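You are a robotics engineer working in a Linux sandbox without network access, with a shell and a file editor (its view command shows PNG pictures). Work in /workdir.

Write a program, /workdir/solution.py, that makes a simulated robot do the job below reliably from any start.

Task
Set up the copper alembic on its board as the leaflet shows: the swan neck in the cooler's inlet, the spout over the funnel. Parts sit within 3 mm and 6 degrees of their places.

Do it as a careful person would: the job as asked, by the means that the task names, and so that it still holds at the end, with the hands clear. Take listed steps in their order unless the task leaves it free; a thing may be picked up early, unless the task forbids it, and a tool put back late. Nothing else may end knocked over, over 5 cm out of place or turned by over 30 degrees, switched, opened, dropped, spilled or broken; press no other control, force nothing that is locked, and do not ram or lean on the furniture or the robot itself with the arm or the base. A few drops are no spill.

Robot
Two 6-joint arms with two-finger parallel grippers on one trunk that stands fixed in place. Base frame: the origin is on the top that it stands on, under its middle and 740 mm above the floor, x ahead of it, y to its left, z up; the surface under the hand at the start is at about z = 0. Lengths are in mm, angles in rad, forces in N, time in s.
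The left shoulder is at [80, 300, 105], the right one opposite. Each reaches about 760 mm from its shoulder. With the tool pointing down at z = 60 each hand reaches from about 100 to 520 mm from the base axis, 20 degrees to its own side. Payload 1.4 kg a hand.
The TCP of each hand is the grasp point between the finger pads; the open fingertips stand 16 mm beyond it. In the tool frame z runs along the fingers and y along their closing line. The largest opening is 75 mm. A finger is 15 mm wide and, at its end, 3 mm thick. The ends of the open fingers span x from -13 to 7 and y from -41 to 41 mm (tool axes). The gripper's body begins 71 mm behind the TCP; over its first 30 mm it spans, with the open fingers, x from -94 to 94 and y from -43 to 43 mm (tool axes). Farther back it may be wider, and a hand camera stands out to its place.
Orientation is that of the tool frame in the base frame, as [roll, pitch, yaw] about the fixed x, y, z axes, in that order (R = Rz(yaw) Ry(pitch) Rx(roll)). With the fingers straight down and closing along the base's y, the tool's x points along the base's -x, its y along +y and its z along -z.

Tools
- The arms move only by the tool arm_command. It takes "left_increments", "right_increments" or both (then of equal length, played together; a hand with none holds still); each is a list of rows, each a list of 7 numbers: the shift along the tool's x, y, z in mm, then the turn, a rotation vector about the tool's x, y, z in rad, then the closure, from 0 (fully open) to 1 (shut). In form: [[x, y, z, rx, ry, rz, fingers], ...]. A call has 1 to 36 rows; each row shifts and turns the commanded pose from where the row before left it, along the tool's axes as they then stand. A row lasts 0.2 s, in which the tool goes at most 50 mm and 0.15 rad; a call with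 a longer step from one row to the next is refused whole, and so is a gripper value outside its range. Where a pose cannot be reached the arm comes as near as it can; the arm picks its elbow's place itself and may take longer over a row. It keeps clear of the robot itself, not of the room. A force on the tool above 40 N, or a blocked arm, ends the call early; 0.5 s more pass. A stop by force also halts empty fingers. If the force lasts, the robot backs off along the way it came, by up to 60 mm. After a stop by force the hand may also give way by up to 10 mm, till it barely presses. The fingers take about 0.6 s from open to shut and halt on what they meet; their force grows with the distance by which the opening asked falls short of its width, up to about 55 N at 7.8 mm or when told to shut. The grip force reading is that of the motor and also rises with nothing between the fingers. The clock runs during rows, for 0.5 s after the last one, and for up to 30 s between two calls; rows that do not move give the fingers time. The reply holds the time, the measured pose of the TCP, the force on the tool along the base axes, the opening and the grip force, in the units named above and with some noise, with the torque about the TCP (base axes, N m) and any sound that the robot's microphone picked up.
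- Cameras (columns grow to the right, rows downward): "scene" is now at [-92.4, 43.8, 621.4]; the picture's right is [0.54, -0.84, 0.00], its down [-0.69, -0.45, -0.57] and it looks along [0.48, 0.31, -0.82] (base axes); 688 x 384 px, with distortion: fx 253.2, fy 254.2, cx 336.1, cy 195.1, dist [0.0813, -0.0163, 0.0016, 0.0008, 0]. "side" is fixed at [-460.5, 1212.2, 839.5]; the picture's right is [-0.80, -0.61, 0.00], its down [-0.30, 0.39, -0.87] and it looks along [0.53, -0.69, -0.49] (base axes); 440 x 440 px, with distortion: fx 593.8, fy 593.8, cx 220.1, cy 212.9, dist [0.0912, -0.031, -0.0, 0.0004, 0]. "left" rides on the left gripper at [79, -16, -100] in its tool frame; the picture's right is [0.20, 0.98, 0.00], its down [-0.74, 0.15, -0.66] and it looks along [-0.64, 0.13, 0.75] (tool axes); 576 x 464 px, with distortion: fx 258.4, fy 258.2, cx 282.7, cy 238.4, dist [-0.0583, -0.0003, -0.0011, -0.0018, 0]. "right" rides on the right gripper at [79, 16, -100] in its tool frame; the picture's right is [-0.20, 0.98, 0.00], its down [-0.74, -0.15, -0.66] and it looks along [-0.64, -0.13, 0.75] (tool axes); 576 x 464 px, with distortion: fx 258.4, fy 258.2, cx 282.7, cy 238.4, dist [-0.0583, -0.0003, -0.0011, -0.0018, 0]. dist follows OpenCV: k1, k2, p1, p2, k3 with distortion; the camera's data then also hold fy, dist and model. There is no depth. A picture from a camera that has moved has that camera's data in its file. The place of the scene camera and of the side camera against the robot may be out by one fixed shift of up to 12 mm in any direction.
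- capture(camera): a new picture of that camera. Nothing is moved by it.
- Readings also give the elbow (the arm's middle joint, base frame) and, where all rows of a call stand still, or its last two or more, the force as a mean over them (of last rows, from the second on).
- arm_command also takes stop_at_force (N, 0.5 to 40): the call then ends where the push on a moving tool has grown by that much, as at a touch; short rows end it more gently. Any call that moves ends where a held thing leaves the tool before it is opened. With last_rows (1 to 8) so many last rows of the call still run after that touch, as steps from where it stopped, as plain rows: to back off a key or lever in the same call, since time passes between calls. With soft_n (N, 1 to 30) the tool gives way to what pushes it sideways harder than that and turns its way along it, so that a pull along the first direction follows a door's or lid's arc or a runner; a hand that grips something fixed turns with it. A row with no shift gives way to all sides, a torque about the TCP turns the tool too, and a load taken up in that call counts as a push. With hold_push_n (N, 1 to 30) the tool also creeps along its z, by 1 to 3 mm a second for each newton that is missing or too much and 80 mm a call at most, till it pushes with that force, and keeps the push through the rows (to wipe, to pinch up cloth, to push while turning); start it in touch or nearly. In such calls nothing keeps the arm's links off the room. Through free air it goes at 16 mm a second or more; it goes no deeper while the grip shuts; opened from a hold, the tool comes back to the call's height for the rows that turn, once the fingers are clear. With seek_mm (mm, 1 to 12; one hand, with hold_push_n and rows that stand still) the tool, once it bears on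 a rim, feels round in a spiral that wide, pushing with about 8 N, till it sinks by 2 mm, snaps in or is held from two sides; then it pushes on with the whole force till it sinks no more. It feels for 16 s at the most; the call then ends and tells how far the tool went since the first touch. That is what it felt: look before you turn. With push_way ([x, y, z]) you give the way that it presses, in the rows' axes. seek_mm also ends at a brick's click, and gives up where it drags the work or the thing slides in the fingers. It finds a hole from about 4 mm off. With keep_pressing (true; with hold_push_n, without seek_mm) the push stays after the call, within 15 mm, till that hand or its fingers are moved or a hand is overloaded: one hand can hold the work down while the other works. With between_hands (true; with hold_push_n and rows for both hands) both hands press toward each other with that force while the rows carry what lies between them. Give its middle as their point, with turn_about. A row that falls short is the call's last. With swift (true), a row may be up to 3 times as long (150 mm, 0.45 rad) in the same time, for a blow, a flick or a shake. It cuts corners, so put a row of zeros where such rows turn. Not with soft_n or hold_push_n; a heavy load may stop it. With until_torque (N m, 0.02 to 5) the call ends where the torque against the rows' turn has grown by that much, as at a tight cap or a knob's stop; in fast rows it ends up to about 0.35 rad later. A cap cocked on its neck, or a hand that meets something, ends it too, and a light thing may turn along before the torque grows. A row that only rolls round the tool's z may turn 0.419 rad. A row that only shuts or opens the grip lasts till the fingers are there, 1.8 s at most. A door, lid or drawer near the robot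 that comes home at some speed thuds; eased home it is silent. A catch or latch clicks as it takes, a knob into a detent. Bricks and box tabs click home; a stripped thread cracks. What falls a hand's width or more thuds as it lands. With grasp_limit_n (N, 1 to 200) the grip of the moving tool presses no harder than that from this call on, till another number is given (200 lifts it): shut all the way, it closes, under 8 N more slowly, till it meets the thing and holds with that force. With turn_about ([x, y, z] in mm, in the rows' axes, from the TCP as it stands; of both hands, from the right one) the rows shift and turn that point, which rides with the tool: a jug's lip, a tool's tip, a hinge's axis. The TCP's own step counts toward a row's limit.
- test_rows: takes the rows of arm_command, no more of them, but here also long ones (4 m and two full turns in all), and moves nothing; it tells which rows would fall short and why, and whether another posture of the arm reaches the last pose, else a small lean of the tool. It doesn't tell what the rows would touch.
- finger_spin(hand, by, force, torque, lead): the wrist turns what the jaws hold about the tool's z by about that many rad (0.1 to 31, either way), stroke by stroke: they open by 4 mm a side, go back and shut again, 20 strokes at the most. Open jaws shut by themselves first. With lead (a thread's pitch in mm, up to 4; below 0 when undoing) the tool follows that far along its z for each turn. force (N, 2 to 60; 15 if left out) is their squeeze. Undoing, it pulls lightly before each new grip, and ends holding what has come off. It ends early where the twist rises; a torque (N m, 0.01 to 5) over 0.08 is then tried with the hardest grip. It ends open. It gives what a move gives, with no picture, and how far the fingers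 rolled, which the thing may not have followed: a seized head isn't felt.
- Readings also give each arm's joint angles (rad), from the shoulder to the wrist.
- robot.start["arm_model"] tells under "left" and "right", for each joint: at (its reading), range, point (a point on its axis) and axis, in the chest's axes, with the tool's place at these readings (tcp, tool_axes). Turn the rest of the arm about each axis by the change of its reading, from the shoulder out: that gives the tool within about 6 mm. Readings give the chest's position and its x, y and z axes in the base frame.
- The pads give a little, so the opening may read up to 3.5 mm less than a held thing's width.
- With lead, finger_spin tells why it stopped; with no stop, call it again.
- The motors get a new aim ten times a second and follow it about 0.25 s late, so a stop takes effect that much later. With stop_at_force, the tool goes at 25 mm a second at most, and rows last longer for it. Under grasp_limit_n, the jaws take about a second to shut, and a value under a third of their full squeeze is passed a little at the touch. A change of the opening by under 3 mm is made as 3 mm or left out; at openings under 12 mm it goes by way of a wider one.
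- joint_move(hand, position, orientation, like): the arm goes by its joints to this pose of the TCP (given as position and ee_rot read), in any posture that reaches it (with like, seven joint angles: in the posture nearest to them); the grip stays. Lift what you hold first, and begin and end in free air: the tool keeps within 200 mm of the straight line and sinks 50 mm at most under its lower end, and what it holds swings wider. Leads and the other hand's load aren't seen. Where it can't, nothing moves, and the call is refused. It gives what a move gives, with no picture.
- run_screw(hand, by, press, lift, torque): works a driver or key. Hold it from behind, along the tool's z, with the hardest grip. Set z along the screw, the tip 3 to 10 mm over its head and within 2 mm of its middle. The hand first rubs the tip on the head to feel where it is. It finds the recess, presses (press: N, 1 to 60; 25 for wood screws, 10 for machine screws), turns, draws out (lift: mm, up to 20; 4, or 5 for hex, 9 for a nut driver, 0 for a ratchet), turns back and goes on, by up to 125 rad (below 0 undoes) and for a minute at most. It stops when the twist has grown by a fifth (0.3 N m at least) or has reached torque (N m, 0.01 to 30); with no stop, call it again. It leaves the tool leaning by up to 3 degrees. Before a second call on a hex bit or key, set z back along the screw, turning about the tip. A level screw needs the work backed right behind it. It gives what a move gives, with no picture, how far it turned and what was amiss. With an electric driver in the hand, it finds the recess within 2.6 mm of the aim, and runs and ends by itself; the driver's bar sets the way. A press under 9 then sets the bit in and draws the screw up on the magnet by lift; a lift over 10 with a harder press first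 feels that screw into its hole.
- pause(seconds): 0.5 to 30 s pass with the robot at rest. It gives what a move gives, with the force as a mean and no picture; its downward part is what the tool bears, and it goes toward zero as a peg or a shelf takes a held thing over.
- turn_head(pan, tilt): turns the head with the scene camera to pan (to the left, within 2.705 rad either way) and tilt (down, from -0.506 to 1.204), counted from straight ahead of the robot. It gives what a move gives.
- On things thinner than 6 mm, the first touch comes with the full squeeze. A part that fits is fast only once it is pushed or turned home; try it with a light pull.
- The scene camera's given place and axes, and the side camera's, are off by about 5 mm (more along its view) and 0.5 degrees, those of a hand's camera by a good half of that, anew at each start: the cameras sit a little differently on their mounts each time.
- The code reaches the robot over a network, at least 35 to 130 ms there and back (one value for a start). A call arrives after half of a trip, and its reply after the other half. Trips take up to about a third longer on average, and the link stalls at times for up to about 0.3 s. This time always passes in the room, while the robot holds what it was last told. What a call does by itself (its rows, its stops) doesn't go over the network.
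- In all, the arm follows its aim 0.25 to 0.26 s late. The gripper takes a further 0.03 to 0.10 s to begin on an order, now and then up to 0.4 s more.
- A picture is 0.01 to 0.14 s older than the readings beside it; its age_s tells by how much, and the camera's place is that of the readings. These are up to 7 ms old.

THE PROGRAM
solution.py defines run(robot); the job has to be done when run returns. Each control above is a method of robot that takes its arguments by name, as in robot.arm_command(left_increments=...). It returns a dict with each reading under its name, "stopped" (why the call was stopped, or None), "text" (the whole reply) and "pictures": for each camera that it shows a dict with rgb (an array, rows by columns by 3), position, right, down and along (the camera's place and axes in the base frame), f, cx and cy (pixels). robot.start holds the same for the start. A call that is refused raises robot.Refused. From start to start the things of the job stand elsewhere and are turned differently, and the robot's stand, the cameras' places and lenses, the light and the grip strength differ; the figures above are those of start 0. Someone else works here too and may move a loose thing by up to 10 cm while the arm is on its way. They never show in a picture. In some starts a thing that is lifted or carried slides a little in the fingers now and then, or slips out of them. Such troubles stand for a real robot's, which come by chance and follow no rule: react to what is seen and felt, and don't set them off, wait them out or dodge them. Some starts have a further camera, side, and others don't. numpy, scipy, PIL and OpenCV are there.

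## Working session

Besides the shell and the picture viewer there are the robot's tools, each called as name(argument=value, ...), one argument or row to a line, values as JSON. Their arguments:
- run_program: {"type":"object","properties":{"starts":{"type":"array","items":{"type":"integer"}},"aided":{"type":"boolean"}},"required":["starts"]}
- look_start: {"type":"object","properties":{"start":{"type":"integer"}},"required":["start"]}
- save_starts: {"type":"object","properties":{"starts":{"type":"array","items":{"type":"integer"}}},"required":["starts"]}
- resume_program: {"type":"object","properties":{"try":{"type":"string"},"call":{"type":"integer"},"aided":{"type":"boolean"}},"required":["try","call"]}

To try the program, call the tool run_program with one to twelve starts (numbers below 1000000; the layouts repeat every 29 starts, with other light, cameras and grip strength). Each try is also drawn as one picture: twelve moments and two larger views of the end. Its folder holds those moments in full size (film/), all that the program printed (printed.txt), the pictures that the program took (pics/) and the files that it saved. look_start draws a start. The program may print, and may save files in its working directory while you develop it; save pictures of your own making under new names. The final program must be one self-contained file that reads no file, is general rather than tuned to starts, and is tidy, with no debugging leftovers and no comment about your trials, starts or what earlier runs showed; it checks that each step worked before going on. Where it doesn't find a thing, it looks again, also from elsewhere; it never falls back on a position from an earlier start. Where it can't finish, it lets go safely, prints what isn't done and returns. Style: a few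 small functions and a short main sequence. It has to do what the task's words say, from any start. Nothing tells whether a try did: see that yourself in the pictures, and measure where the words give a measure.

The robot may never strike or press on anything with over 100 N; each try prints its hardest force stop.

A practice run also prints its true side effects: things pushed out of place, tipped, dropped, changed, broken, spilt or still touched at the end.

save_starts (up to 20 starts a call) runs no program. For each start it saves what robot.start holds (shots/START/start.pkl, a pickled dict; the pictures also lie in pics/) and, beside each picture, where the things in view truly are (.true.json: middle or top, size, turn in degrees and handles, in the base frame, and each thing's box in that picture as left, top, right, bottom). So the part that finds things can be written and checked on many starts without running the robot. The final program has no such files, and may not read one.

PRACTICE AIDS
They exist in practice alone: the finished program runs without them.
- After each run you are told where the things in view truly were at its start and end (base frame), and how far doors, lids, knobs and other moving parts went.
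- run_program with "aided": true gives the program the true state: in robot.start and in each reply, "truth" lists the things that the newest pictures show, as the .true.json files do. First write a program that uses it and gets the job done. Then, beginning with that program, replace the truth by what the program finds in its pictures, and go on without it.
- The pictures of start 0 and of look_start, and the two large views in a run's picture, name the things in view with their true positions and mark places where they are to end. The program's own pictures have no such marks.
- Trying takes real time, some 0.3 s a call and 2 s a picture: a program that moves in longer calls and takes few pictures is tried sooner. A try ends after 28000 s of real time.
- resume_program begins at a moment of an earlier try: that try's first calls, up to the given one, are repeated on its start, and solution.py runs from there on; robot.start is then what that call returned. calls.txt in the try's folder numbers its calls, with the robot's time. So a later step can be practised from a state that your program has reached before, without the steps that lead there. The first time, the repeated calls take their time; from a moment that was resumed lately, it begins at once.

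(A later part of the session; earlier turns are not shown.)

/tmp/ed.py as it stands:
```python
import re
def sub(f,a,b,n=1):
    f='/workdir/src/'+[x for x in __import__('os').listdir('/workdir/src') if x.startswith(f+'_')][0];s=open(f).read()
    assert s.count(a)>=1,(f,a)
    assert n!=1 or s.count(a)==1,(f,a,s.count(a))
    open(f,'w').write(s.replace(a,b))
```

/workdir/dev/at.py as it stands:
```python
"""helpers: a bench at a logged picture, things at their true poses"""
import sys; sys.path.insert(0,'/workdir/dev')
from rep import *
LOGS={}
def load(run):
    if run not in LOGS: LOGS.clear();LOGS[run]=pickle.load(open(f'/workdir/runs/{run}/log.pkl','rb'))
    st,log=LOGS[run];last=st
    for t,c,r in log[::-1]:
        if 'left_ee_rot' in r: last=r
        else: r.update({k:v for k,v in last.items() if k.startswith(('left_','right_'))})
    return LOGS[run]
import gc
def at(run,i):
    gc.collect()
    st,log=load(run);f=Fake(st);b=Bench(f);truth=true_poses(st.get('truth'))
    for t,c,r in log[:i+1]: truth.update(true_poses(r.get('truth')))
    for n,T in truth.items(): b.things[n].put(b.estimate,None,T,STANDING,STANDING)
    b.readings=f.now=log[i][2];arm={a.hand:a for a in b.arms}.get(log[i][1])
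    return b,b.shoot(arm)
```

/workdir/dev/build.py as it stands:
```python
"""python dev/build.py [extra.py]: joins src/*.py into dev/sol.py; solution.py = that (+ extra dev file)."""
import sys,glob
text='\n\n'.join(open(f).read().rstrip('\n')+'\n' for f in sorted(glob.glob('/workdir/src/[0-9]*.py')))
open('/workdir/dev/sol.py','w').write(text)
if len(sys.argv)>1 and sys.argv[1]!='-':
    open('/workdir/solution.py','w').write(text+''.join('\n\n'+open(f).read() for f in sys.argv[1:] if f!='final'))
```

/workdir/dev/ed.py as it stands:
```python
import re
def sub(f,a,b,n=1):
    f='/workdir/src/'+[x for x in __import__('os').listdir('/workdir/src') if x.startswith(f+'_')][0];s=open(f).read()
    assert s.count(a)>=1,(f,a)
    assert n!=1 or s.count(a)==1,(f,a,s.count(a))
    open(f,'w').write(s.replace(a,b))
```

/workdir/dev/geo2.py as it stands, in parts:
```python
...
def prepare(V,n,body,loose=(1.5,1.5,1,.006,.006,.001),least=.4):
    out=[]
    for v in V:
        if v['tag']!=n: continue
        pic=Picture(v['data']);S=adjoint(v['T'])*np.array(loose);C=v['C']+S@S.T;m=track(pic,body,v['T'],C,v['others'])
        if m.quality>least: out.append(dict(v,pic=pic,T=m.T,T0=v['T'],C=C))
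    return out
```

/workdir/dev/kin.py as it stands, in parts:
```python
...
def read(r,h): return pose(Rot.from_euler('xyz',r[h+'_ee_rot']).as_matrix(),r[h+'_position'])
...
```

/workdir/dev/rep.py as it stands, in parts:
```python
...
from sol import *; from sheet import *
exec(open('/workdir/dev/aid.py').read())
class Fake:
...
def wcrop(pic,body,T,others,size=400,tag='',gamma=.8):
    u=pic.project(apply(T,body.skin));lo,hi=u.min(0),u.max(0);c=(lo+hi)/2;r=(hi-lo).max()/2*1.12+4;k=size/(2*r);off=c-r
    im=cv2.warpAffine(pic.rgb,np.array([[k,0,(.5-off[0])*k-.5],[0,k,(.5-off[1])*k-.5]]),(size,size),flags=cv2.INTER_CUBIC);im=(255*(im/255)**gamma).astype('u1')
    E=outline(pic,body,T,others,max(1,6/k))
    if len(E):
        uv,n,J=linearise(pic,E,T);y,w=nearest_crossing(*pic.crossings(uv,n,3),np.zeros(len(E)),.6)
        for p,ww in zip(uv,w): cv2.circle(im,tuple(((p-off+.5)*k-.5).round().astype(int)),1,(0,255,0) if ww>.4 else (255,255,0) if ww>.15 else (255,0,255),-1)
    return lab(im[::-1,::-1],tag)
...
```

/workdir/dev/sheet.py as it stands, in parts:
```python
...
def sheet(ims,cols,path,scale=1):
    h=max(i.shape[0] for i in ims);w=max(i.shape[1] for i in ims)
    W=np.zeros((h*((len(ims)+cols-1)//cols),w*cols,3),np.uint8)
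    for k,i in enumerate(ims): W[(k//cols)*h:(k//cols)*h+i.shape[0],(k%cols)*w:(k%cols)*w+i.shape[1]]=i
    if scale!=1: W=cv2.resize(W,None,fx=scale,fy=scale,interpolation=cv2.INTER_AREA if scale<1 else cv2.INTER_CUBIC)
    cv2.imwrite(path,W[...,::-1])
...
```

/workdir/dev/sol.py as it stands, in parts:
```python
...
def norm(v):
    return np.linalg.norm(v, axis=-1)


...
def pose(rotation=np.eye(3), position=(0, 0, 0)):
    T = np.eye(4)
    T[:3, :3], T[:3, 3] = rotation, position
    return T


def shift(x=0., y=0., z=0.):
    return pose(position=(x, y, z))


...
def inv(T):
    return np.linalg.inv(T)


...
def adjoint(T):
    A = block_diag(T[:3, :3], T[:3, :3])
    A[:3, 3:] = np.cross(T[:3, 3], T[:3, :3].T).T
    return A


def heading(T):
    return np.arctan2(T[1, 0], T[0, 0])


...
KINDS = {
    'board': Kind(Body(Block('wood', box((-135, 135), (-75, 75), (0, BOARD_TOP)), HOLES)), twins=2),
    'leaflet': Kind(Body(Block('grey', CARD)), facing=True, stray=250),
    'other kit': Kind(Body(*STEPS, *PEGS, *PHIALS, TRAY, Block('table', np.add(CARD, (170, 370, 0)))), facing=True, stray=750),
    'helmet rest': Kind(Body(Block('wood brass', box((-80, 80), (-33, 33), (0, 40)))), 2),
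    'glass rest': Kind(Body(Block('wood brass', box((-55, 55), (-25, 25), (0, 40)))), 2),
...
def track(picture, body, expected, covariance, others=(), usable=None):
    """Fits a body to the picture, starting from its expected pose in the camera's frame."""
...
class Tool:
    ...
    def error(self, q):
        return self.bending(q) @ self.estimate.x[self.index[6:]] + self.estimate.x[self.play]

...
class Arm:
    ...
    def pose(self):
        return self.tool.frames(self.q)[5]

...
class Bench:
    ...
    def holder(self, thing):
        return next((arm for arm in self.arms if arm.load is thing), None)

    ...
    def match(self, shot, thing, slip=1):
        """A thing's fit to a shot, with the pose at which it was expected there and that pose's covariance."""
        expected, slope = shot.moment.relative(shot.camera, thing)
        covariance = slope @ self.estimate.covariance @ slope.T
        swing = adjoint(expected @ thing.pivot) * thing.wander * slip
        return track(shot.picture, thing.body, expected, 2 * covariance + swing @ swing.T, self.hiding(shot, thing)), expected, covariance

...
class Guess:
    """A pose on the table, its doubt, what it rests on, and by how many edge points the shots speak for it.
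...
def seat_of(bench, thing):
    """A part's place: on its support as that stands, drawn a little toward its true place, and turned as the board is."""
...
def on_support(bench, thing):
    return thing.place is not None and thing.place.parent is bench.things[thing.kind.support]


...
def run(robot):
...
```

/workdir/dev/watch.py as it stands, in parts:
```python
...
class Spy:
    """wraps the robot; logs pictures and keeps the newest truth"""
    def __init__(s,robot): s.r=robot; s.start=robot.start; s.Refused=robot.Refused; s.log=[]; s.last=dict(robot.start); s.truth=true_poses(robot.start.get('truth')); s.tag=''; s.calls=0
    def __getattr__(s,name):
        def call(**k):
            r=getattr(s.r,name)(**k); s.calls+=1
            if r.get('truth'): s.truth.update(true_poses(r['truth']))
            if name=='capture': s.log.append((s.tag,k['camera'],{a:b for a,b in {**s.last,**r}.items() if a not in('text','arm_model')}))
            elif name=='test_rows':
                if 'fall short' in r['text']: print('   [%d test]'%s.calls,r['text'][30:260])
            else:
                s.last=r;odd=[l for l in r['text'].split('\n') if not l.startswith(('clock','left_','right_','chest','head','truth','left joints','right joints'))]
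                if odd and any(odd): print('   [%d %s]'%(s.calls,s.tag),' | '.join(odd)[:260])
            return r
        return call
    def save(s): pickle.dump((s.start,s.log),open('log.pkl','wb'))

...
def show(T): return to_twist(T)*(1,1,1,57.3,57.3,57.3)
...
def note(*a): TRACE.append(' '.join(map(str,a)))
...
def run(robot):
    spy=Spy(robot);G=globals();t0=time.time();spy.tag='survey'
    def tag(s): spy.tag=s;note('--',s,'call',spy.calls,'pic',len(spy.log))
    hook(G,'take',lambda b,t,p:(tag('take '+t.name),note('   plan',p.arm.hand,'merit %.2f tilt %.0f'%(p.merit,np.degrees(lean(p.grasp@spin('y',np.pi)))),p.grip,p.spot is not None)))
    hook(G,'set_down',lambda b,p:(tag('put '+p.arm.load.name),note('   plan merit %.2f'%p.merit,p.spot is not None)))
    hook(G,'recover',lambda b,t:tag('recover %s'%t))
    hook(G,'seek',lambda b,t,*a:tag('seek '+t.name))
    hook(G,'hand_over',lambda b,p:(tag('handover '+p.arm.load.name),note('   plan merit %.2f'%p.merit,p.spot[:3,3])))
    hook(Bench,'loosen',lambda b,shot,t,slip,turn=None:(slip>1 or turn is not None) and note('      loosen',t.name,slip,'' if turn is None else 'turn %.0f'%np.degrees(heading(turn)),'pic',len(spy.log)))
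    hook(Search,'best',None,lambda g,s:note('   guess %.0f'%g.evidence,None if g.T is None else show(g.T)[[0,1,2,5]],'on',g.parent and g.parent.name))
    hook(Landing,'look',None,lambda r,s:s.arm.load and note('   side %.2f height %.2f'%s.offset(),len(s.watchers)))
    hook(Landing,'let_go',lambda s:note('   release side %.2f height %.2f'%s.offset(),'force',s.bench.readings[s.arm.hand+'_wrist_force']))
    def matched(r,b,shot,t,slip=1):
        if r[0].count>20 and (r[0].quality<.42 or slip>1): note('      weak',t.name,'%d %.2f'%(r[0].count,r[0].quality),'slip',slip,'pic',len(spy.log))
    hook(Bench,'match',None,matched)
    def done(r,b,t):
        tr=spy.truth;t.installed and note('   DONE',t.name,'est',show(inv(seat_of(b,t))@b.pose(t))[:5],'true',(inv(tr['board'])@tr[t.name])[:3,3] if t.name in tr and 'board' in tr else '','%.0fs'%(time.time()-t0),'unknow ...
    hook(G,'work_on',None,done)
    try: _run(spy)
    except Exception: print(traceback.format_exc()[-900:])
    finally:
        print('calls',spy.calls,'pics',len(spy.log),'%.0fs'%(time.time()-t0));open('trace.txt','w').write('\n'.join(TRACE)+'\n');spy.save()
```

View /tmp/a.png

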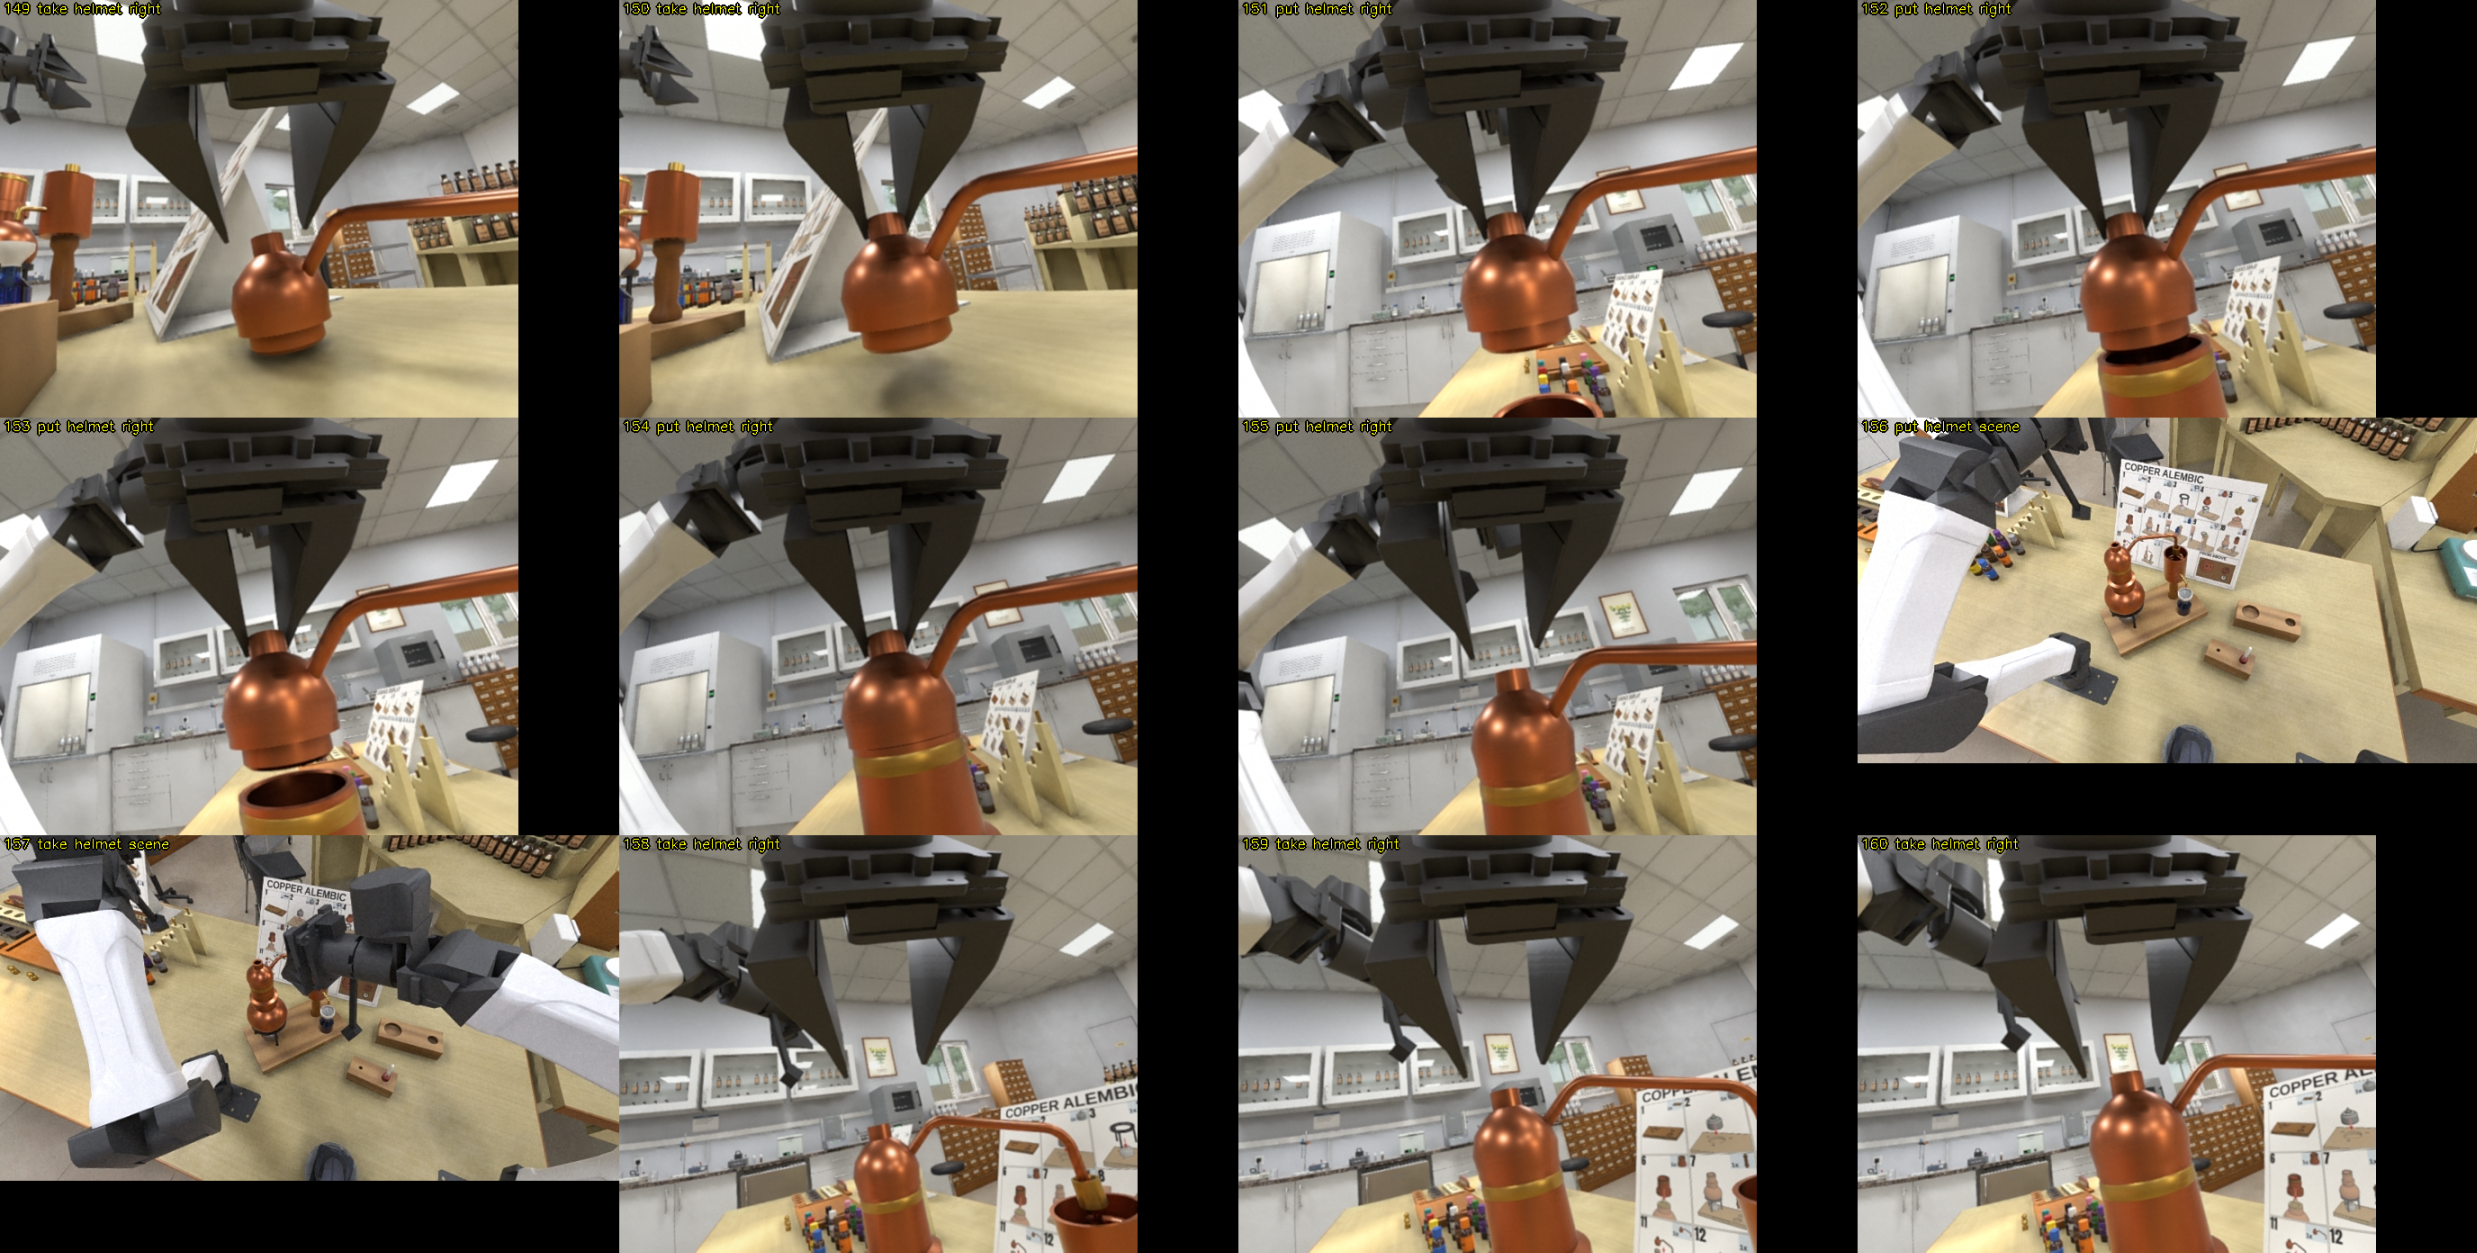

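```bash
cd /workdir; cat > /tmp/t.py <<'EOF'
import sys; sys.path.insert(0,'/workdir/dev')
from at import *
np.set_printoptions(precision=2)
cr=[]
for i in (154,155,158,159,160,167,179,189):
    b,shot=at('030_start143',i);P={}
    for n in('column','helmet'):
        t=b.things[n];exp=inv(shot.pose)@b.pose(t)
        if P: exp=P['column']@inv(b.pose(b.things['column']))@b.pose(t)
        sw=adjoint(exp)*(np.array([12,12,12,.08,.08,.001]) if not P else np.array([3,3,3,.05,.05,.05]))
        others=shot.robot+([(KINDS['column'].body,P['column'])] if P else [])
        m=track(shot.picture,t.body,exp,sw@sw.T,others);P[n]=m.T;print(i,n,'q%.2f n%d'%(m.quality,m.count),end=' ')
        cr.append(wcrop(shot.picture,t.body,m.T,others,360,str(i)))
    print(show(inv(P['column']@shift(z=48))@P['helmet'])[:5], 'eye',inv(P['column'])[:3,3].round())
sheet(cr,4,'/tmp/a.png',1)
EOF
export OMP_NUM_THREADS=1 OPENBLAS_NUM_THREADS=1; ulimit -v 1900000; timeout 500 python /tmp/t.py; grep -h "DONE helmet" runs/02[59]*/trace.txt runs/030*/trace.txt; grep DONE runs/030_start143/trace.txt
```

```text
154 column q0.42 n213 154 helmet q0.27 n334 [ 0.3  -0.55  0.8   1.88 -2.4 ] eye [ -86. -126.   62.]
155 column q0.39 n98 155 helmet q0.29 n344 [-5.49 -3.04  2.75  5.94 -0.56] eye [ -92. -145.   62.]
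158 column q0.37 n126 158 helmet q0.40 n296 [-3.25 -2.34 12.5   6.88 -3.92] eye [-203. -125.  103.]
159 column q0.42 n172 159 helmet q0.27 n318 [-8.25 -1.03  1.04  1.41 -6.31] eye [-176.  -95.   62.]
160 column q0.34 n191 160 helmet q0.47 n342 [-1.07 -1.63 12.62  8.32 -3.76] eye [-132.  -72.   89.]
167 column q0.37 n100 167 helmet q0.32 n292 [-3.96  0.33  1.55  2.53 -6.36] eye [-152.  -81.   62.]
179 column q0.42 n113 179 helmet q0.58 n292 [-1.75 -1.19  8.12 10.33 -5.74] eye [-132.  -73.   62.]
189 column q0.29 n193 189 helmet q0.34 n338 [ 2.7  -0.62 11.66  5.81 -4.49] eye [-139.  -83.   92.]
   DONE helmet est [0.2 1.5 1.3 0.2 0.1] true [-69.8  20.9 214. ] 902s unknowns 332
   DONE helmet est [-0.5 -1.1  0.8  0.   0. ] true [-69.3  19.3 214. ] 1017s unknowns 398
   DONE helmet est [ 0.6  0.9  0.9  0.2 -0.1] true [-68.9  20.  214. ] 1010s unknowns 368
   DONE helmet est [ 0.8  0.4  1.2 -0.4 -0. ] true [-69.8  20.2 214. ] 998s unknowns 368
   DONE helmet est [ 0.4  0.6  1.3 -0.1 -0.2] true [-69.8  20.2 214. ] 1322s unknowns 392
   DONE helmet est [-0.   0.7  0.9  0.  -0.1] true [-69.5  18.9 214. ] 1291s unknowns 404
   DONE helmet est [-0.4  0.8  0.7  0.1 -0.2] true [-70.5  19.5 214. ] 1194s unknowns 386
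   DONE helmet est [ 0.2 -0.1  0.   0.4  0.3] true [-70.  19. 214.] 1233s unknowns 434
   DONE helmet est [ 0.2 -0.2  1.6 -0.5  0.1] true [-70.4  19.6 214. ] 1336s unknowns 350
   DONE helmet est [ 0.3 -0.3  1.4  0.2  0.1] true [-68.4  19.5 214. ] 1870s unknowns 332
   DONE helmet est [ 0.4  0.2  1.7  0.2 -0.4] true [-69.6  20.3 214. ] 1773s unknowns 320
   DONE burner est [ 0.6 -0.5 -0.1 -0.2 -0.1] true [-69.2  20.3  15. ] 977s unknowns 188
   DONE tripod est [0.2 0.2 0.1 0.  0. ] true [-69.2  20.3  11. ] 1090s unknowns 200
   DONE pot est [-0.2 -0.5  0.1 -0.  -0.3] true [-69.2  20.3  83. ] 1158s unknowns 212
   DONE sieve est [ 0.7 -0.4  0.1 -0.3 -0.1] true [-69.2  20.3 159. ] 1227s unknowns 224
   DONE column est [-0.4 -0.2 -1.1 -1.2  0.9] true [-68.4  20.9 166. ] 1294s unknowns 236
   DONE pillar est [-0.2  0.8  0.4 -0.1 -0. ] true [75.6 20.4  9. ] 1367s unknowns 248
   DONE bottle est [ 0.6 -0.9  0.4 -0.1 -0.1] true [ 75.4 -38.5  15. ] 1501s unknowns 284
   DONE funnel est [-0.1 -0.6 -0.2  0.1 -0. ] true [ 74.8 -37.8  55. ] 1570s unknowns 296
   DONE cooler est [ 0.2  0.5 -0.   0.3  0. ] true [ 76.4  18.4 113. ] 1716s unknowns 326
```

```bash
cd /workdir; python - <<'EOF'
import glob,re,numpy as np,collections
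D=collections.defaultdict(list);silent=[]
for f in sorted(glob.glob('runs/02[1359]*/trace.txt')+glob.glob('runs/030*/trace.txt')):
    L=open(f).read().split('\n')
    for i,l in enumerate(L):
        m=re.match(r'\s*DONE (\w+) est \[(.*?)\] true \[(.*?)\]',l)
        if m: D[m[1]].append([*map(float,m[2].split()),*map(float,m[3].split())])
        if 'release side' in l:
            nxt=next((x for x in L[i+1:] if 'DONE' in x or x.startswith('--')),'')
            prev=next(x for x in L[i::-1] if 'plan merit' in x)
            if 'DONE' not in nxt and 'False' in prev: silent.append((f[5:-10],nxt[:50]))
np.set_printoptions(precision=1,suppress=True,linewidth=200)
for n,v in D.items():
    v=np.array(v);print(n,len(v),'mean',v[:,:5].mean(0),'max',abs(v[:,:5]).max(0),'true',v[:,5:].min(0),v[:,5:].max(0))
print(silent)
EOF
```

```text
burner 25 mean [ 0.   0.   0.   0.  -0.1] max [1.  1.  0.6 0.7 0.8] true [-71.   18.7  15. ] [-68.5  21.1  15. ]
tripod 25 mean [ 0.  -0.   0.1 -0.   0. ] max [0.7 1.1 0.3 0.2 0.2] true [-71.1  18.   11. ] [-68.7  21.7  11. ]
pot 25 mean [-0.1 -0.  -0.  -0.1  0. ] max [1.5 1.2 0.5 0.8 0.7] true [-71.   18.7  83. ] [-69.   21.7  83. ]
sieve 25 mean [ 0.1  0.1  0.2 -0.  -0. ] max [0.8 0.7 0.5 0.5 0.6] true [-71.1  19.  159. ] [-69.   21.7 159. ]
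column 24 mean [-0.  -0.2  0.  -0.1  0.1] max [1.  0.9 1.1 2.3 0.9] true [-71.2  18.6 166. ] [-68.4  21.2 166. ]
pillar 22 mean [0.  0.  0.2 0.  0.1] max [1.  1.4 0.6 0.3 0.7] true [74.2 18.7  9. ] [76.  21.3  9. ]
bottle 20 mean [ 0.2 -0.1  0.4 -0.1 -0.1] max [0.9 1.2 1.3 0.8 1.7] true [ 73.7 -38.6  15. ] [ 76.  -35.2  15. ]
funnel 20 mean [-0.1  0.1 -0.5  0.  -0. ] max [1.2 1.  0.8 0.4 0.7] true [ 73.6 -38.   55. ] [ 76.  -35.4  55. ]
cooler 20 mean [ 0.2  0.2  0.1  0.1 -0.3] max [1.  1.6 0.5 1.1 1.3] true [ 73.8  18.3 113. ] [ 76.4  20.8 113. ]
helmet 18 mean [0.1 0.1 0.8 0.  0. ] max [0.9 1.5 1.7 0.5 0.4] true [-70.8  18.9 214. ] [-68.4  21.  214. ]
thermometer 17 mean [-0.1 -0.1  0.3 -0.1  0.1] max [0.6 0.8 0.5 0.8 0.5] true [-71.3  18.6 248. ] [-68.6  21.  248. ]
[('021_start72', '-- take cooler call 668 pic 167'), ('030_start143', '-- take helmet call 648 pic 157'), ('030_start143', '-- take helmet call 728 pic 169'), ('030_start143', '-- take helmet call 798 pic 181'), ('030_start143', '-- seek helmet rest call 866 pic 197')]
```

```bash
cd /workdir; cat > /tmp/e.py <<'EOF'
import sys; sys.path.insert(0,'/workdir/dev')
from ed import sub
sub('12','return norm(error[:3, 3]) < 2.5 and','return norm(error[:3, 3]) < 4 and')
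sub('12','''if not (thing.installed or bench.holder(thing))]''','''if not (on_support(bench, thing) or bench.holder(thing))]''')
sub('12','''def on_support(bench, thing):
    return thing.place is not None and thing.place.parent is bench.things[thing.kind.support]


''','')
sub('12','''def find_loose_things(bench, shots):''','''def on_support(bench, thing):
    return bool(thing.place and thing.place.parent and thing.place.parent is bench.things.get(thing.kind.support))


def find_loose_things(bench, shots):''')
sub('09','''        if thing.dropped:
            found.append(Guess(seat_of''','''        if thing.origin is not None:
            found.append(Guess(seat_of''')
EOF
python /tmp/e.py; python - <<'EOF'
import re
p='/workdir/dev/aid.py';s=open(p).read()
s=s.replace("r=getattr(s.r,name)(**k); s.calls+=1","""
            try: r=getattr(s.r,name)(**k)
            except s.Refused as e: s.all.append((name,str(e)));raise
            s.calls+=1;s.all.append((name,{a:b for a,b in r.items() if a not in('arm_model',) and (a!='truth' or name=='capture')}))""").replace("            \n","")
s=s.replace("s.log=[];","s.log=[]; s.all=[];").replace("def save(s): pickle.dump((s.start,s.log),open('log.pkl','wb'))","def save(s): pickle.dump((s.start,s.log),open('log.pkl','wb'));pickle.dump([(n,{**r,'pictures':None} if n=='capture' and not isinstance(r,str) else r) for n,r in s.all],open('all.pkl','wb'))")
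open(p,'w').write(s)
p='/workdir/dev/watch.py';s=open(p).read()
s=s.replace("'%.0fs'%(time.time()-t0));open(","'%.0fs'%(time.time()-t0),'cpu %.0f'%time.process_time(),__import__('resource').getrusage(0).ru_maxrss//1024,'MB');open(")
s=s.replace("tr=spy.truth;t.installed and note(","tr=spy.truth;on_support(b,t) and note('   seated?',t.installed,'turn %.1f'%np.degrees(heading(inv(seat_of(b,t))@b.pose(t))),show(inv(seat_of(b,t))@b.pose(t))[:3]) if not t.installed else note(")
open(p,'w').write(s)
EOF
sed -n '/class Spy/,$p' dev/aid.py; cat > dev/again.py <<'EOF'
"""exact offline replay of a logged run: again(run, upto) returns the bench at that call. Uses dev/sol.py unless own=True"""
import sys,pickle,types; sys.path.insert(0,'/workdir/dev')
class Done(BaseException): pass
class Replay:
    class Refused(Exception): pass
    def __init__(s,run,upto):
        s.start,log=pickle.load(open(f'/workdir/runs/{run}/log.pkl','rb'));s.all=pickle.load(open(f'/workdir/runs/{run}/all.pkl','rb'));s.pics=[r['pictures'] for _,_,r in log];s.i=s.calls=s.k=0;s.upto=upto
    def __getattr__(s,name):
        def call(**k):
            if s.calls>=s.upto or s.i>=len(s.all): raise Done('end')
            n,r=s.all[s.i];s.i+=1
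            if n!=name: raise Done(f'diverged at {s.calls}: logged {n}, asked {name}')
            if isinstance(r,str): raise s.Refused(r)
            s.calls+=1
            if n=='capture': r={**r,'pictures':s.pics[s.k]};s.pics[s.k]=None;s.k+=1
            return r
        return call
def again(run,upto=1e9,own=True,prepare=None):
    src=open(f'/workdir/runs/{run}/solution.py' if own else '/workdir/dev/sol.py').read().split('# dev-only helpers')[0]
    m=types.ModuleType('m');sys.modules['m']=m;exec(compile(src,'sol','exec'),m.__dict__);keep=[];init=m.Bench.__init__
    def spy(b,r): keep.append(b);init(b,r)
    m.Bench.__init__=spy;robot=Replay(run,upto);prepare and prepare(m,robot)
    try: m.run(robot)
    except Done as e: print(e,robot.calls)
    return m,keep[0]
EOF
python dev/build.py dev/watch.py; (for i in $(seq 200); do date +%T; free -m | sed -n 2p; ps -eo rss,pcpu,cmd --sort=-rss | head -8 | cut -c1-110; sleep 20; done > /tmp/mon.txt 2>&1 &)
```

```text
class Spy:
    """wraps the robot; logs pictures and keeps the newest truth"""
    def __init__(s,robot): s.r=robot; s.start=robot.start; s.Refused=robot.Refused; s.log=[]; s.all=[]; s.last=dict(robot.start); s.truth=true_poses(robot.start.get('truth')); s.tag=''; s.calls=0
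    def __getattr__(s,name):
        def call(**k):
            try: r=getattr(s.r,name)(**k)
            except s.Refused as e: s.all.append((name,str(e)));raise
            s.calls+=1;s.all.append((name,{a:b for a,b in r.items() if a not in('arm_model',) and (a!='truth' or name=='capture')}))
            if r.get('truth'): s.truth.update(true_poses(r['truth']))
            if name=='capture': s.log.append((s.tag,k['camera'],{a:b for a,b in {**s.last,**r}.items() if a not in('text','arm_model')}))
            else:
                s.last=r;odd=[l for l in r['text'].split('\n') if not l.startswith(('clock','left_','right_','chest','head','truth','left joints','right joints'))]
                if odd and any(odd): print('   [%d %s]'%(s.calls,s.tag),' | '.join(odd)[:260])
            return r
        return call
    def save(s): pickle.dump((s.start,s.log),open('log.pkl','wb'));pickle.dump([(n,{**r,'pictures':None} if n=='capture' and not isinstance(r,str) else r) for n,r in s.all],open('all.pkl','wb'))
def seed(b,spy,names=None):
    for n,T in spy.truth.items():
        if names is None or n in names:
            loose=n in('pillar','funnel','thermometer','helmet') or lean(T)>.2
            b.things[n].put(b.estimate,None,T,STANDING if not loose else np.array((1,1,.7,.02,.02,.012)),STANDING if not loose else SEATED)
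def park(b):
    for a in b.arms[::-1]:
        if norm(a.q-PARKED)>.15: a.travel(PARKED)
def start_aided(spy,views=(260,220,190)):
    b=Bench(spy);seed(b,spy);park(b)
    for pan in (-.5,.5,0): b.order('turn_head',pan=pan,tilt=.9); spy.tag='survey'; spy.capture(camera='scene')
    seed(b,spy);B=b.things['board']
    for a in b.arms:
        seen=[]
        for d in views:
            try: seen.append(b.view(a,apply(b.pose(B),B.body.skin[::40]),d,seen,[B]))
            except NoWay as e: print(e); continue
            spy.tag='board';old=spy.truth['board'];shot=b.shoot(a)
            if norm(to_twist(inv(old)@spy.truth['board']))>1: seed(b,spy,['board']);shot.moment.state[B]=B.place;print('board moved')
            b.learn_mount(a,shot)
            if not b.sight(shot,B): print('board not seen')
        a.travel(PARKED)
    return b
```

run_program(
  starts=[165,166,167,169,170],
  aided=true,
)

```text
start 165: the program ran to its end; ended at 1137 s after 763 calls; force stops 0; side effects: none; picture: runs/031_start165/film.png
truly, at the start (base frame, mm): still board middle [302.0, 200.0, 12.0], turned -105.0 degrees; spirit burner middle [134.0, 426.0, 26.0], turned -169.0 degrees; burner tripod middle [301.0, 469.0, 40.0], turned -84.0 degrees; copper pot middle [189.0, 624.0, 46.0], turned -4.0 degrees; herb sieve middle [310.0, 606.0, 21.0], turned 90.0 degrees; herb column middle [451.0, 550.0, 31.0], turned -84.0 degrees; cooler pillar middle [436.0, -131.0, 84.0], turned -92.0 degrees; receiver bottle middle [133.0, 34.0, 30.0], turned 62.0 degrees; small funnel middle [269.0, -13.0, 42.0], turned -67.0 degrees; coil cooler middle [27.0, 115.0, 50.0], turned -56.0 degrees; swan neck helmet middle [368.0, -280.0, 30.0], turned -57.0 degrees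; still thermometer middle [292.0, -68.0, 58.0], turned -67.0 degrees; leaflet middle [595.0, 281.0, 133.0], turned -87.0 degrees; helmet rest middle [438.0, -76.0, 20.0], turned -92.0 degrees; glass rest middle [281.0, -40.0, 20.0], turned -67.0 degrees; stepped side middle [430.0, 715.0, 92.0], turned 180.0 degrees
truly, at the end (base frame, mm): still board middle [302.0, 200.0, 12.0], turned -105.0 degrees; spirit burner middle [339.0, 263.0, 41.0], turned 151.0 degrees; burner tripod middle [340.0, 262.0, 51.0], turned -105.0 degrees; copper pot middle [341.0, 263.0, 129.0], turned -77.0 degrees; herb sieve middle [340.0, 263.0, 180.0], turned 36.0 degrees; herb column middle [340.0, 263.0, 197.0], turned 173.0 degrees; cooler pillar middle [302.0, 122.0, 67.0], turned -59.0 degrees; receiver bottle middle [246.0, 138.0, 45.0], turned 105.0 degrees; small funnel middle [246.0, 138.0, 77.0], turned -56.0 degrees; coil cooler middle [286.0, 127.0, 163.0], turned -106.0 degrees; swan neck helmet middle [324.0, 204.0, 240.0], turned -105.0 degrees; still thermometer middle [339.0, 262.0, 298.0], turned -16.0 degrees; leaflet middle [595.0, 281.0, 133.0], turned -87.0 degrees
   [48 put burner] heard: thud | stopped in row 8 (left hand): the held thing left the tool; the commanded pose is now the measured one
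burner: stopped in row 8 (left hand): the held thing left the tool; the commanded pose is now the measured one
   [296 put column] stopped in row 4 (left hand): the held thing left the tool; the commanded pose is now the measured one
column: stopped in row 4 (left hand): the held thing left the tool; the commanded pose is now the measured one
The alembic is set up.
calls 763 pics 196 956s cpu 245 528 MB

start 166: the program ran to its end; ended at 1036 s after 657 calls; force stops 0; side effects: none; picture: runs/031_start166/film.png
truly, at the start (base frame, mm): still board middle [317.0, -300.0, 12.0], turned 10.0 degrees; spirit burner middle [59.0, -134.0, 26.0], turned 115.0 degrees; burner tripod middle [306.0, -119.0, 40.0], turned -78.0 degrees; copper pot middle [150.0, 49.0, 46.0], turned -97.0 degrees; herb sieve middle [332.0, 47.0, 21.0], turned -155.0 degrees; herb column middle [438.0, -61.0, 31.0], turned 25.0 degrees; cooler pillar middle [434.0, -647.0, 84.0], turned -91.0 degrees; receiver bottle middle [55.0, -497.0, 30.0], turned 126.0 degrees; small funnel middle [224.0, -528.0, 42.0], turned -69.0 degrees; coil cooler middle [344.0, -549.0, 50.0], turned 12.0 degrees; swan neck helmet middle [460.0, -603.0, 52.0], turned -66.0 degrees; still thermometer middle [246.0, -584.0, 58.0], turned -69.0 degrees; essence phial middle [369.0, 275.0, 38.0], turned -90.0 degrees; essence phial middle [369.0, 335.0, 38.0], turned -90.0 degrees; essence phial middle [369.0, 215.0, 38.0], turned -90.0 degrees; essence phial middle [307.0, 275.0, 38.0], turned -90.0 degrees
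truly, at the end (base frame, mm): still board middle [317.0, -300.0, 12.0], turned 10.0 degrees; spirit burner middle [245.0, -293.0, 41.0], turned 79.0 degrees; burner tripod middle [245.0, -292.0, 51.0], turned -109.0 degrees; copper pot middle [245.0, -293.0, 129.0], turned -166.0 degrees; herb sieve middle [245.0, -293.0, 180.0], turned 117.0 degrees; herb column middle [245.0, -293.0, 197.0], turned -1.0 degrees; cooler pillar middle [387.0, -267.0, 67.0], turned -80.0 degrees; receiver bottle middle [398.0, -322.0, 45.0], turned -149.0 degrees; small funnel middle [398.0, -322.0, 77.0], turned -79.0 degrees; coil cooler middle [390.0, -283.0, 163.0], turned 11.0 degrees; swan neck helmet middle [304.0, -282.0, 240.0], turned 11.0 degrees; still thermometer middle [245.0, -293.0, 298.0], turned -12.0 degrees; essence phial middle [307.0, 275.0, 38.0], turned -90.0 degrees; essence phial middle [369.0, 275.0, 38.0], turned -90.0 degrees; essence phial middle [369.0, 335.0, 38.0], turned -90.0 degrees; stepped side middle [430.0, 215.0, 92.0], turned 180.0 degrees
sieve: the sieve is not seen
The alembic is set up.
calls 657 pics 189 886s cpu 236 682 MB

start 167: the program ran to its end; ended at 1086 s after 734 calls; force stops 0; side effects: none; picture: runs/031_start167/film.png
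truly, at the start (base frame, mm): still board middle [339.0, 93.0, 12.0], turned -92.0 degrees; spirit burner middle [184.0, 257.0, 26.0], turned -150.0 degrees; burner tripod middle [321.0, 371.0, 40.0], turned -98.0 degrees; copper pot middle [88.0, 487.0, 46.0], turned 56.0 degrees; herb sieve middle [255.0, 493.0, 21.0], turned 48.0 degrees; herb column middle [582.0, 448.0, 31.0], turned -85.0 degrees; cooler pillar middle [410.0, -203.0, 84.0], turned -84.0 degrees; receiver bottle middle [117.0, 106.0, 30.0], turned -77.0 degrees; small funnel middle [181.0, -51.0, 42.0], turned -75.0 degrees; coil cooler middle [329.0, -318.0, 50.0], turned -91.0 degrees; swan neck helmet middle [494.0, -298.0, 30.0], turned -87.0 degrees; still thermometer middle [196.0, -109.0, 58.0], turned -75.0 degrees; helmet rest middle [404.0, -149.0, 20.0], turned -84.0 degrees; stepped side middle [430.0, 615.0, 92.0], turned 180.0 degrees; stepped side middle [495.0, 615.0, 92.0], turned 180.0 degrees; glass rest middle [188.0, -80.0, 20.0], turned -75.0 degrees
truly, at the end (base frame, mm): still board middle [339.0, 93.0, 12.0], turned -92.0 degrees; spirit burner middle [361.0, 163.0, 41.0], turned -91.0 degrees; burner tripod middle [361.0, 162.0, 51.0], turned -92.0 degrees; copper pot middle [361.0, 161.0, 129.0], turned -83.0 degrees; herb sieve middle [361.0, 161.0, 180.0], turned -23.0 degrees; herb column middle [361.0, 162.0, 197.0], turned -125.0 degrees; cooler pillar middle [355.0, 18.0, 67.0], turned -53.0 degrees; receiver bottle middle [299.0, 20.0, 45.0], turned 144.0 degrees; small funnel middle [299.0, 19.0, 77.0], turned -31.0 degrees; coil cooler middle [339.0, 18.0, 163.0], turned -91.0 degrees; swan neck helmet middle [359.0, 102.0, 240.0], turned -92.0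 degrees; still thermometer middle [361.0, 162.0, 298.0], turned -34.0 degrees
The alembic is set up.
calls 734 pics 173 901s cpu 227 533 MB

start 169: the program ran to its end; ended at 1219 s after 758 calls; force stops 0; side effects: none; picture: runs/031_start169/film.png
truly, at the start (base frame, mm): still board middle [279.0, -319.0, 12.0], turned 9.0 degrees; spirit burner middle [86.0, -117.0, 26.0], turned -63.0 degrees; burner tripod middle [265.0, -128.0, 40.0], turned -58.0 degrees; copper pot middle [261.0, 96.0, 46.0], turned -120.0 degrees; herb sieve middle [458.0, -1.0, 21.0], turned -176.0 degrees; herb column middle [435.0, -102.0, 31.0], turned -56.0 degrees; cooler pillar middle [404.0, -684.0, 84.0], turned -88.0 degrees; receiver bottle middle [250.0, -472.0, 30.0], turned -97.0 degrees; small funnel middle [155.0, -506.0, 42.0], turned -107.0 degrees; coil cooler middle [168.0, -675.0, 50.0], turned 141.0 degrees; swan neck helmet middle [407.0, -603.0, 30.0], turned -180.0 degrees; still thermometer middle [138.0, -564.0, 58.0], turned -107.0 degrees; essence phial middle [369.0, 275.0, 38.0], turned -90.0 degrees; essence phial middle [369.0, 335.0, 38.0], turned -90.0 degrees; essence phial middle [369.0, 215.0, 38.0], turned -90.0 degrees; essence phial middle [307.0, 275.0, 38.0], turned -90.0 degrees
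truly, at the end (base frame, mm): still board middle [279.0, -319.0, 12.0], turned 9.0 degrees; spirit burner middle [207.0, -311.0, 41.0], turned -103.0 degrees; burner tripod middle [207.0, -311.0, 51.0], turned -110.0 degrees; copper pot middle [207.0, -310.0, 129.0], turned 177.0 degrees; herb sieve middle [207.0, -310.0, 180.0], turned 152.0 degrees; herb column middle [206.0, -310.0, 197.0], turned -90.0 degrees; cooler pillar middle [350.0, -286.0, 67.0], turned -92.0 degrees; receiver bottle middle [359.0, -342.0, 45.0], turned -110.0 degrees; small funnel middle [359.0, -342.0, 77.0], turned -111.0 degrees; coil cooler middle [352.0, -303.0, 163.0], turned 9.0 degrees; swan neck helmet middle [266.0, -301.0, 240.0], turned 10.0 degrees; still thermometer middle [206.0, -310.0, 298.0], turned -30.0 degrees; essence phial middle [307.0, 275.0, 38.0], turned -90.0 degrees; essence phial middle [369.0, 275.0, 38.0], turned -90.0 degrees; essence phial middle [307.0, 335.0, 38.0], turned -90.0 degrees; essence phial middle [369.0, 335.0, 38.0], turned -90.0 degrees
The alembic is set up.
calls 758 pics 192 1039s cpu 283 592 MB

start 170: the program ran to its end; ended at 1025 s after 702 calls; force stops 0; side effects: none; picture: runs/031_start170/film.png
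truly, at the start (base frame, mm): still board middle [356.0, -393.0, 12.0], turned -83.0 degrees; spirit burner middle [193.0, -418.0, 26.0], turned 174.0 degrees; burner tripod middle [71.0, -134.0, 40.0], turned 21.0 degrees; copper pot middle [245.0, -22.0, 46.0], turned -88.0 degrees; herb sieve middle [451.0, -106.0, 21.0], turned 156.0 degrees; herb column middle [334.0, -181.0, 31.0], turned -115.0 degrees; cooler pillar middle [439.0, -704.0, 84.0], turned -91.0 degrees; receiver bottle middle [186.0, -226.0, 30.0], turned -83.0 degrees; small funnel middle [317.0, -612.0, 42.0], turned -64.0 degrees; coil cooler middle [84.0, -627.0, 50.0], turned -80.0 degrees; swan neck helmet middle [464.0, -659.0, 52.0], turned -66.0 degrees; still thermometer middle [344.0, -665.0, 58.0], turned -64.0 degrees; essence phial middle [369.0, 295.0, 38.0], turned -90.0 degrees; essence phial middle [369.0, 235.0, 38.0], turned -90.0 degrees; essence phial middle [307.0, 295.0, 38.0], turned -90.0 degrees; essence phial middle [307.0, 235.0, 38.0], turned -90.0 degrees
truly, at the end (base frame, mm): still board middle [356.0, -393.0, 12.0], turned -83.0 degrees; spirit burner middle [366.0, -320.0, 41.0], turned -139.0 degrees; burner tripod middle [366.0, -321.0, 51.0], turned -83.0 degrees; copper pot middle [366.0, -320.0, 129.0], turned -139.0 degrees; herb sieve middle [367.0, -321.0, 180.0], turned 144.0 degrees; herb column middle [367.0, -320.0, 197.0], turned -173.0 degrees; cooler pillar middle [385.0, -465.0, 67.0], turned -68.0 degrees; receiver bottle middle [329.0, -472.0, 45.0], turned 46.0 degrees; small funnel middle [328.0, -472.0, 77.0], turned -34.0 degrees; coil cooler middle [368.0, -466.0, 163.0], turned -83.0 degrees; swan neck helmet middle [374.0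, -381.0, 240.0], turned -83.0 degrees; still thermometer middle [366.0, -322.0, 298.0], turned -13.0 degrees; essence phial middle [307.0, 295.0, 38.0], turned -90.0 degrees; essence phial middle [369.0, 295.0, 38.0], turned -90.0 degrees; essence phial middle [307.0, 235.0, 38.0], turned -90.0 degrees; essence phial middle [369.0, 235.0, 38.0], turned -90.0 degrees
column: the column is not seen
The alembic is set up.
calls 702 pics 174 896s cpu 227 599 MB
```

```bash
cd /workdir; pkill -f "seq 200"; wc -l /tmp/mon.txt; sed -n 41,60p /tmp/mon.txt; grep -h "^Mem" /tmp/mon.txt | awk '{print $3}' | tr '\n' ' '
```

```text
570 /tmp/mon.txt
02:36:57
Mem:            3984        1235        2367          13         618        2749
  RSS %CPU CMD
18040  0.4 /process_api --firecracker-init --addr 0.0.0.0:2024 --max-ws-buffer-size 32768 --block-local-connec
02:37:17
Mem:            3984        1384        2215          13         621        2600
  RSS %CPU CMD
18600  0.4 /process_api --firecracker-init --addr 0.0.0.0:2024 --max-ws-buffer-size 32768 --block-local-connec
372 373 373 586 1235 1384 1741 1946 2276 2307 2418 2416 2469 2703 2781 2409 2470 2498 2500 2504 2505 2492 2503 2508 2492 2485 2509 2516 2514 2526 2529 2522 2526 2525 2527 2527 2527 2528 2526 2528 2528 2529 2530 2531 2537 2541 2534 2534 1576 1168 1148 777 771 757 771 416 382 
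```

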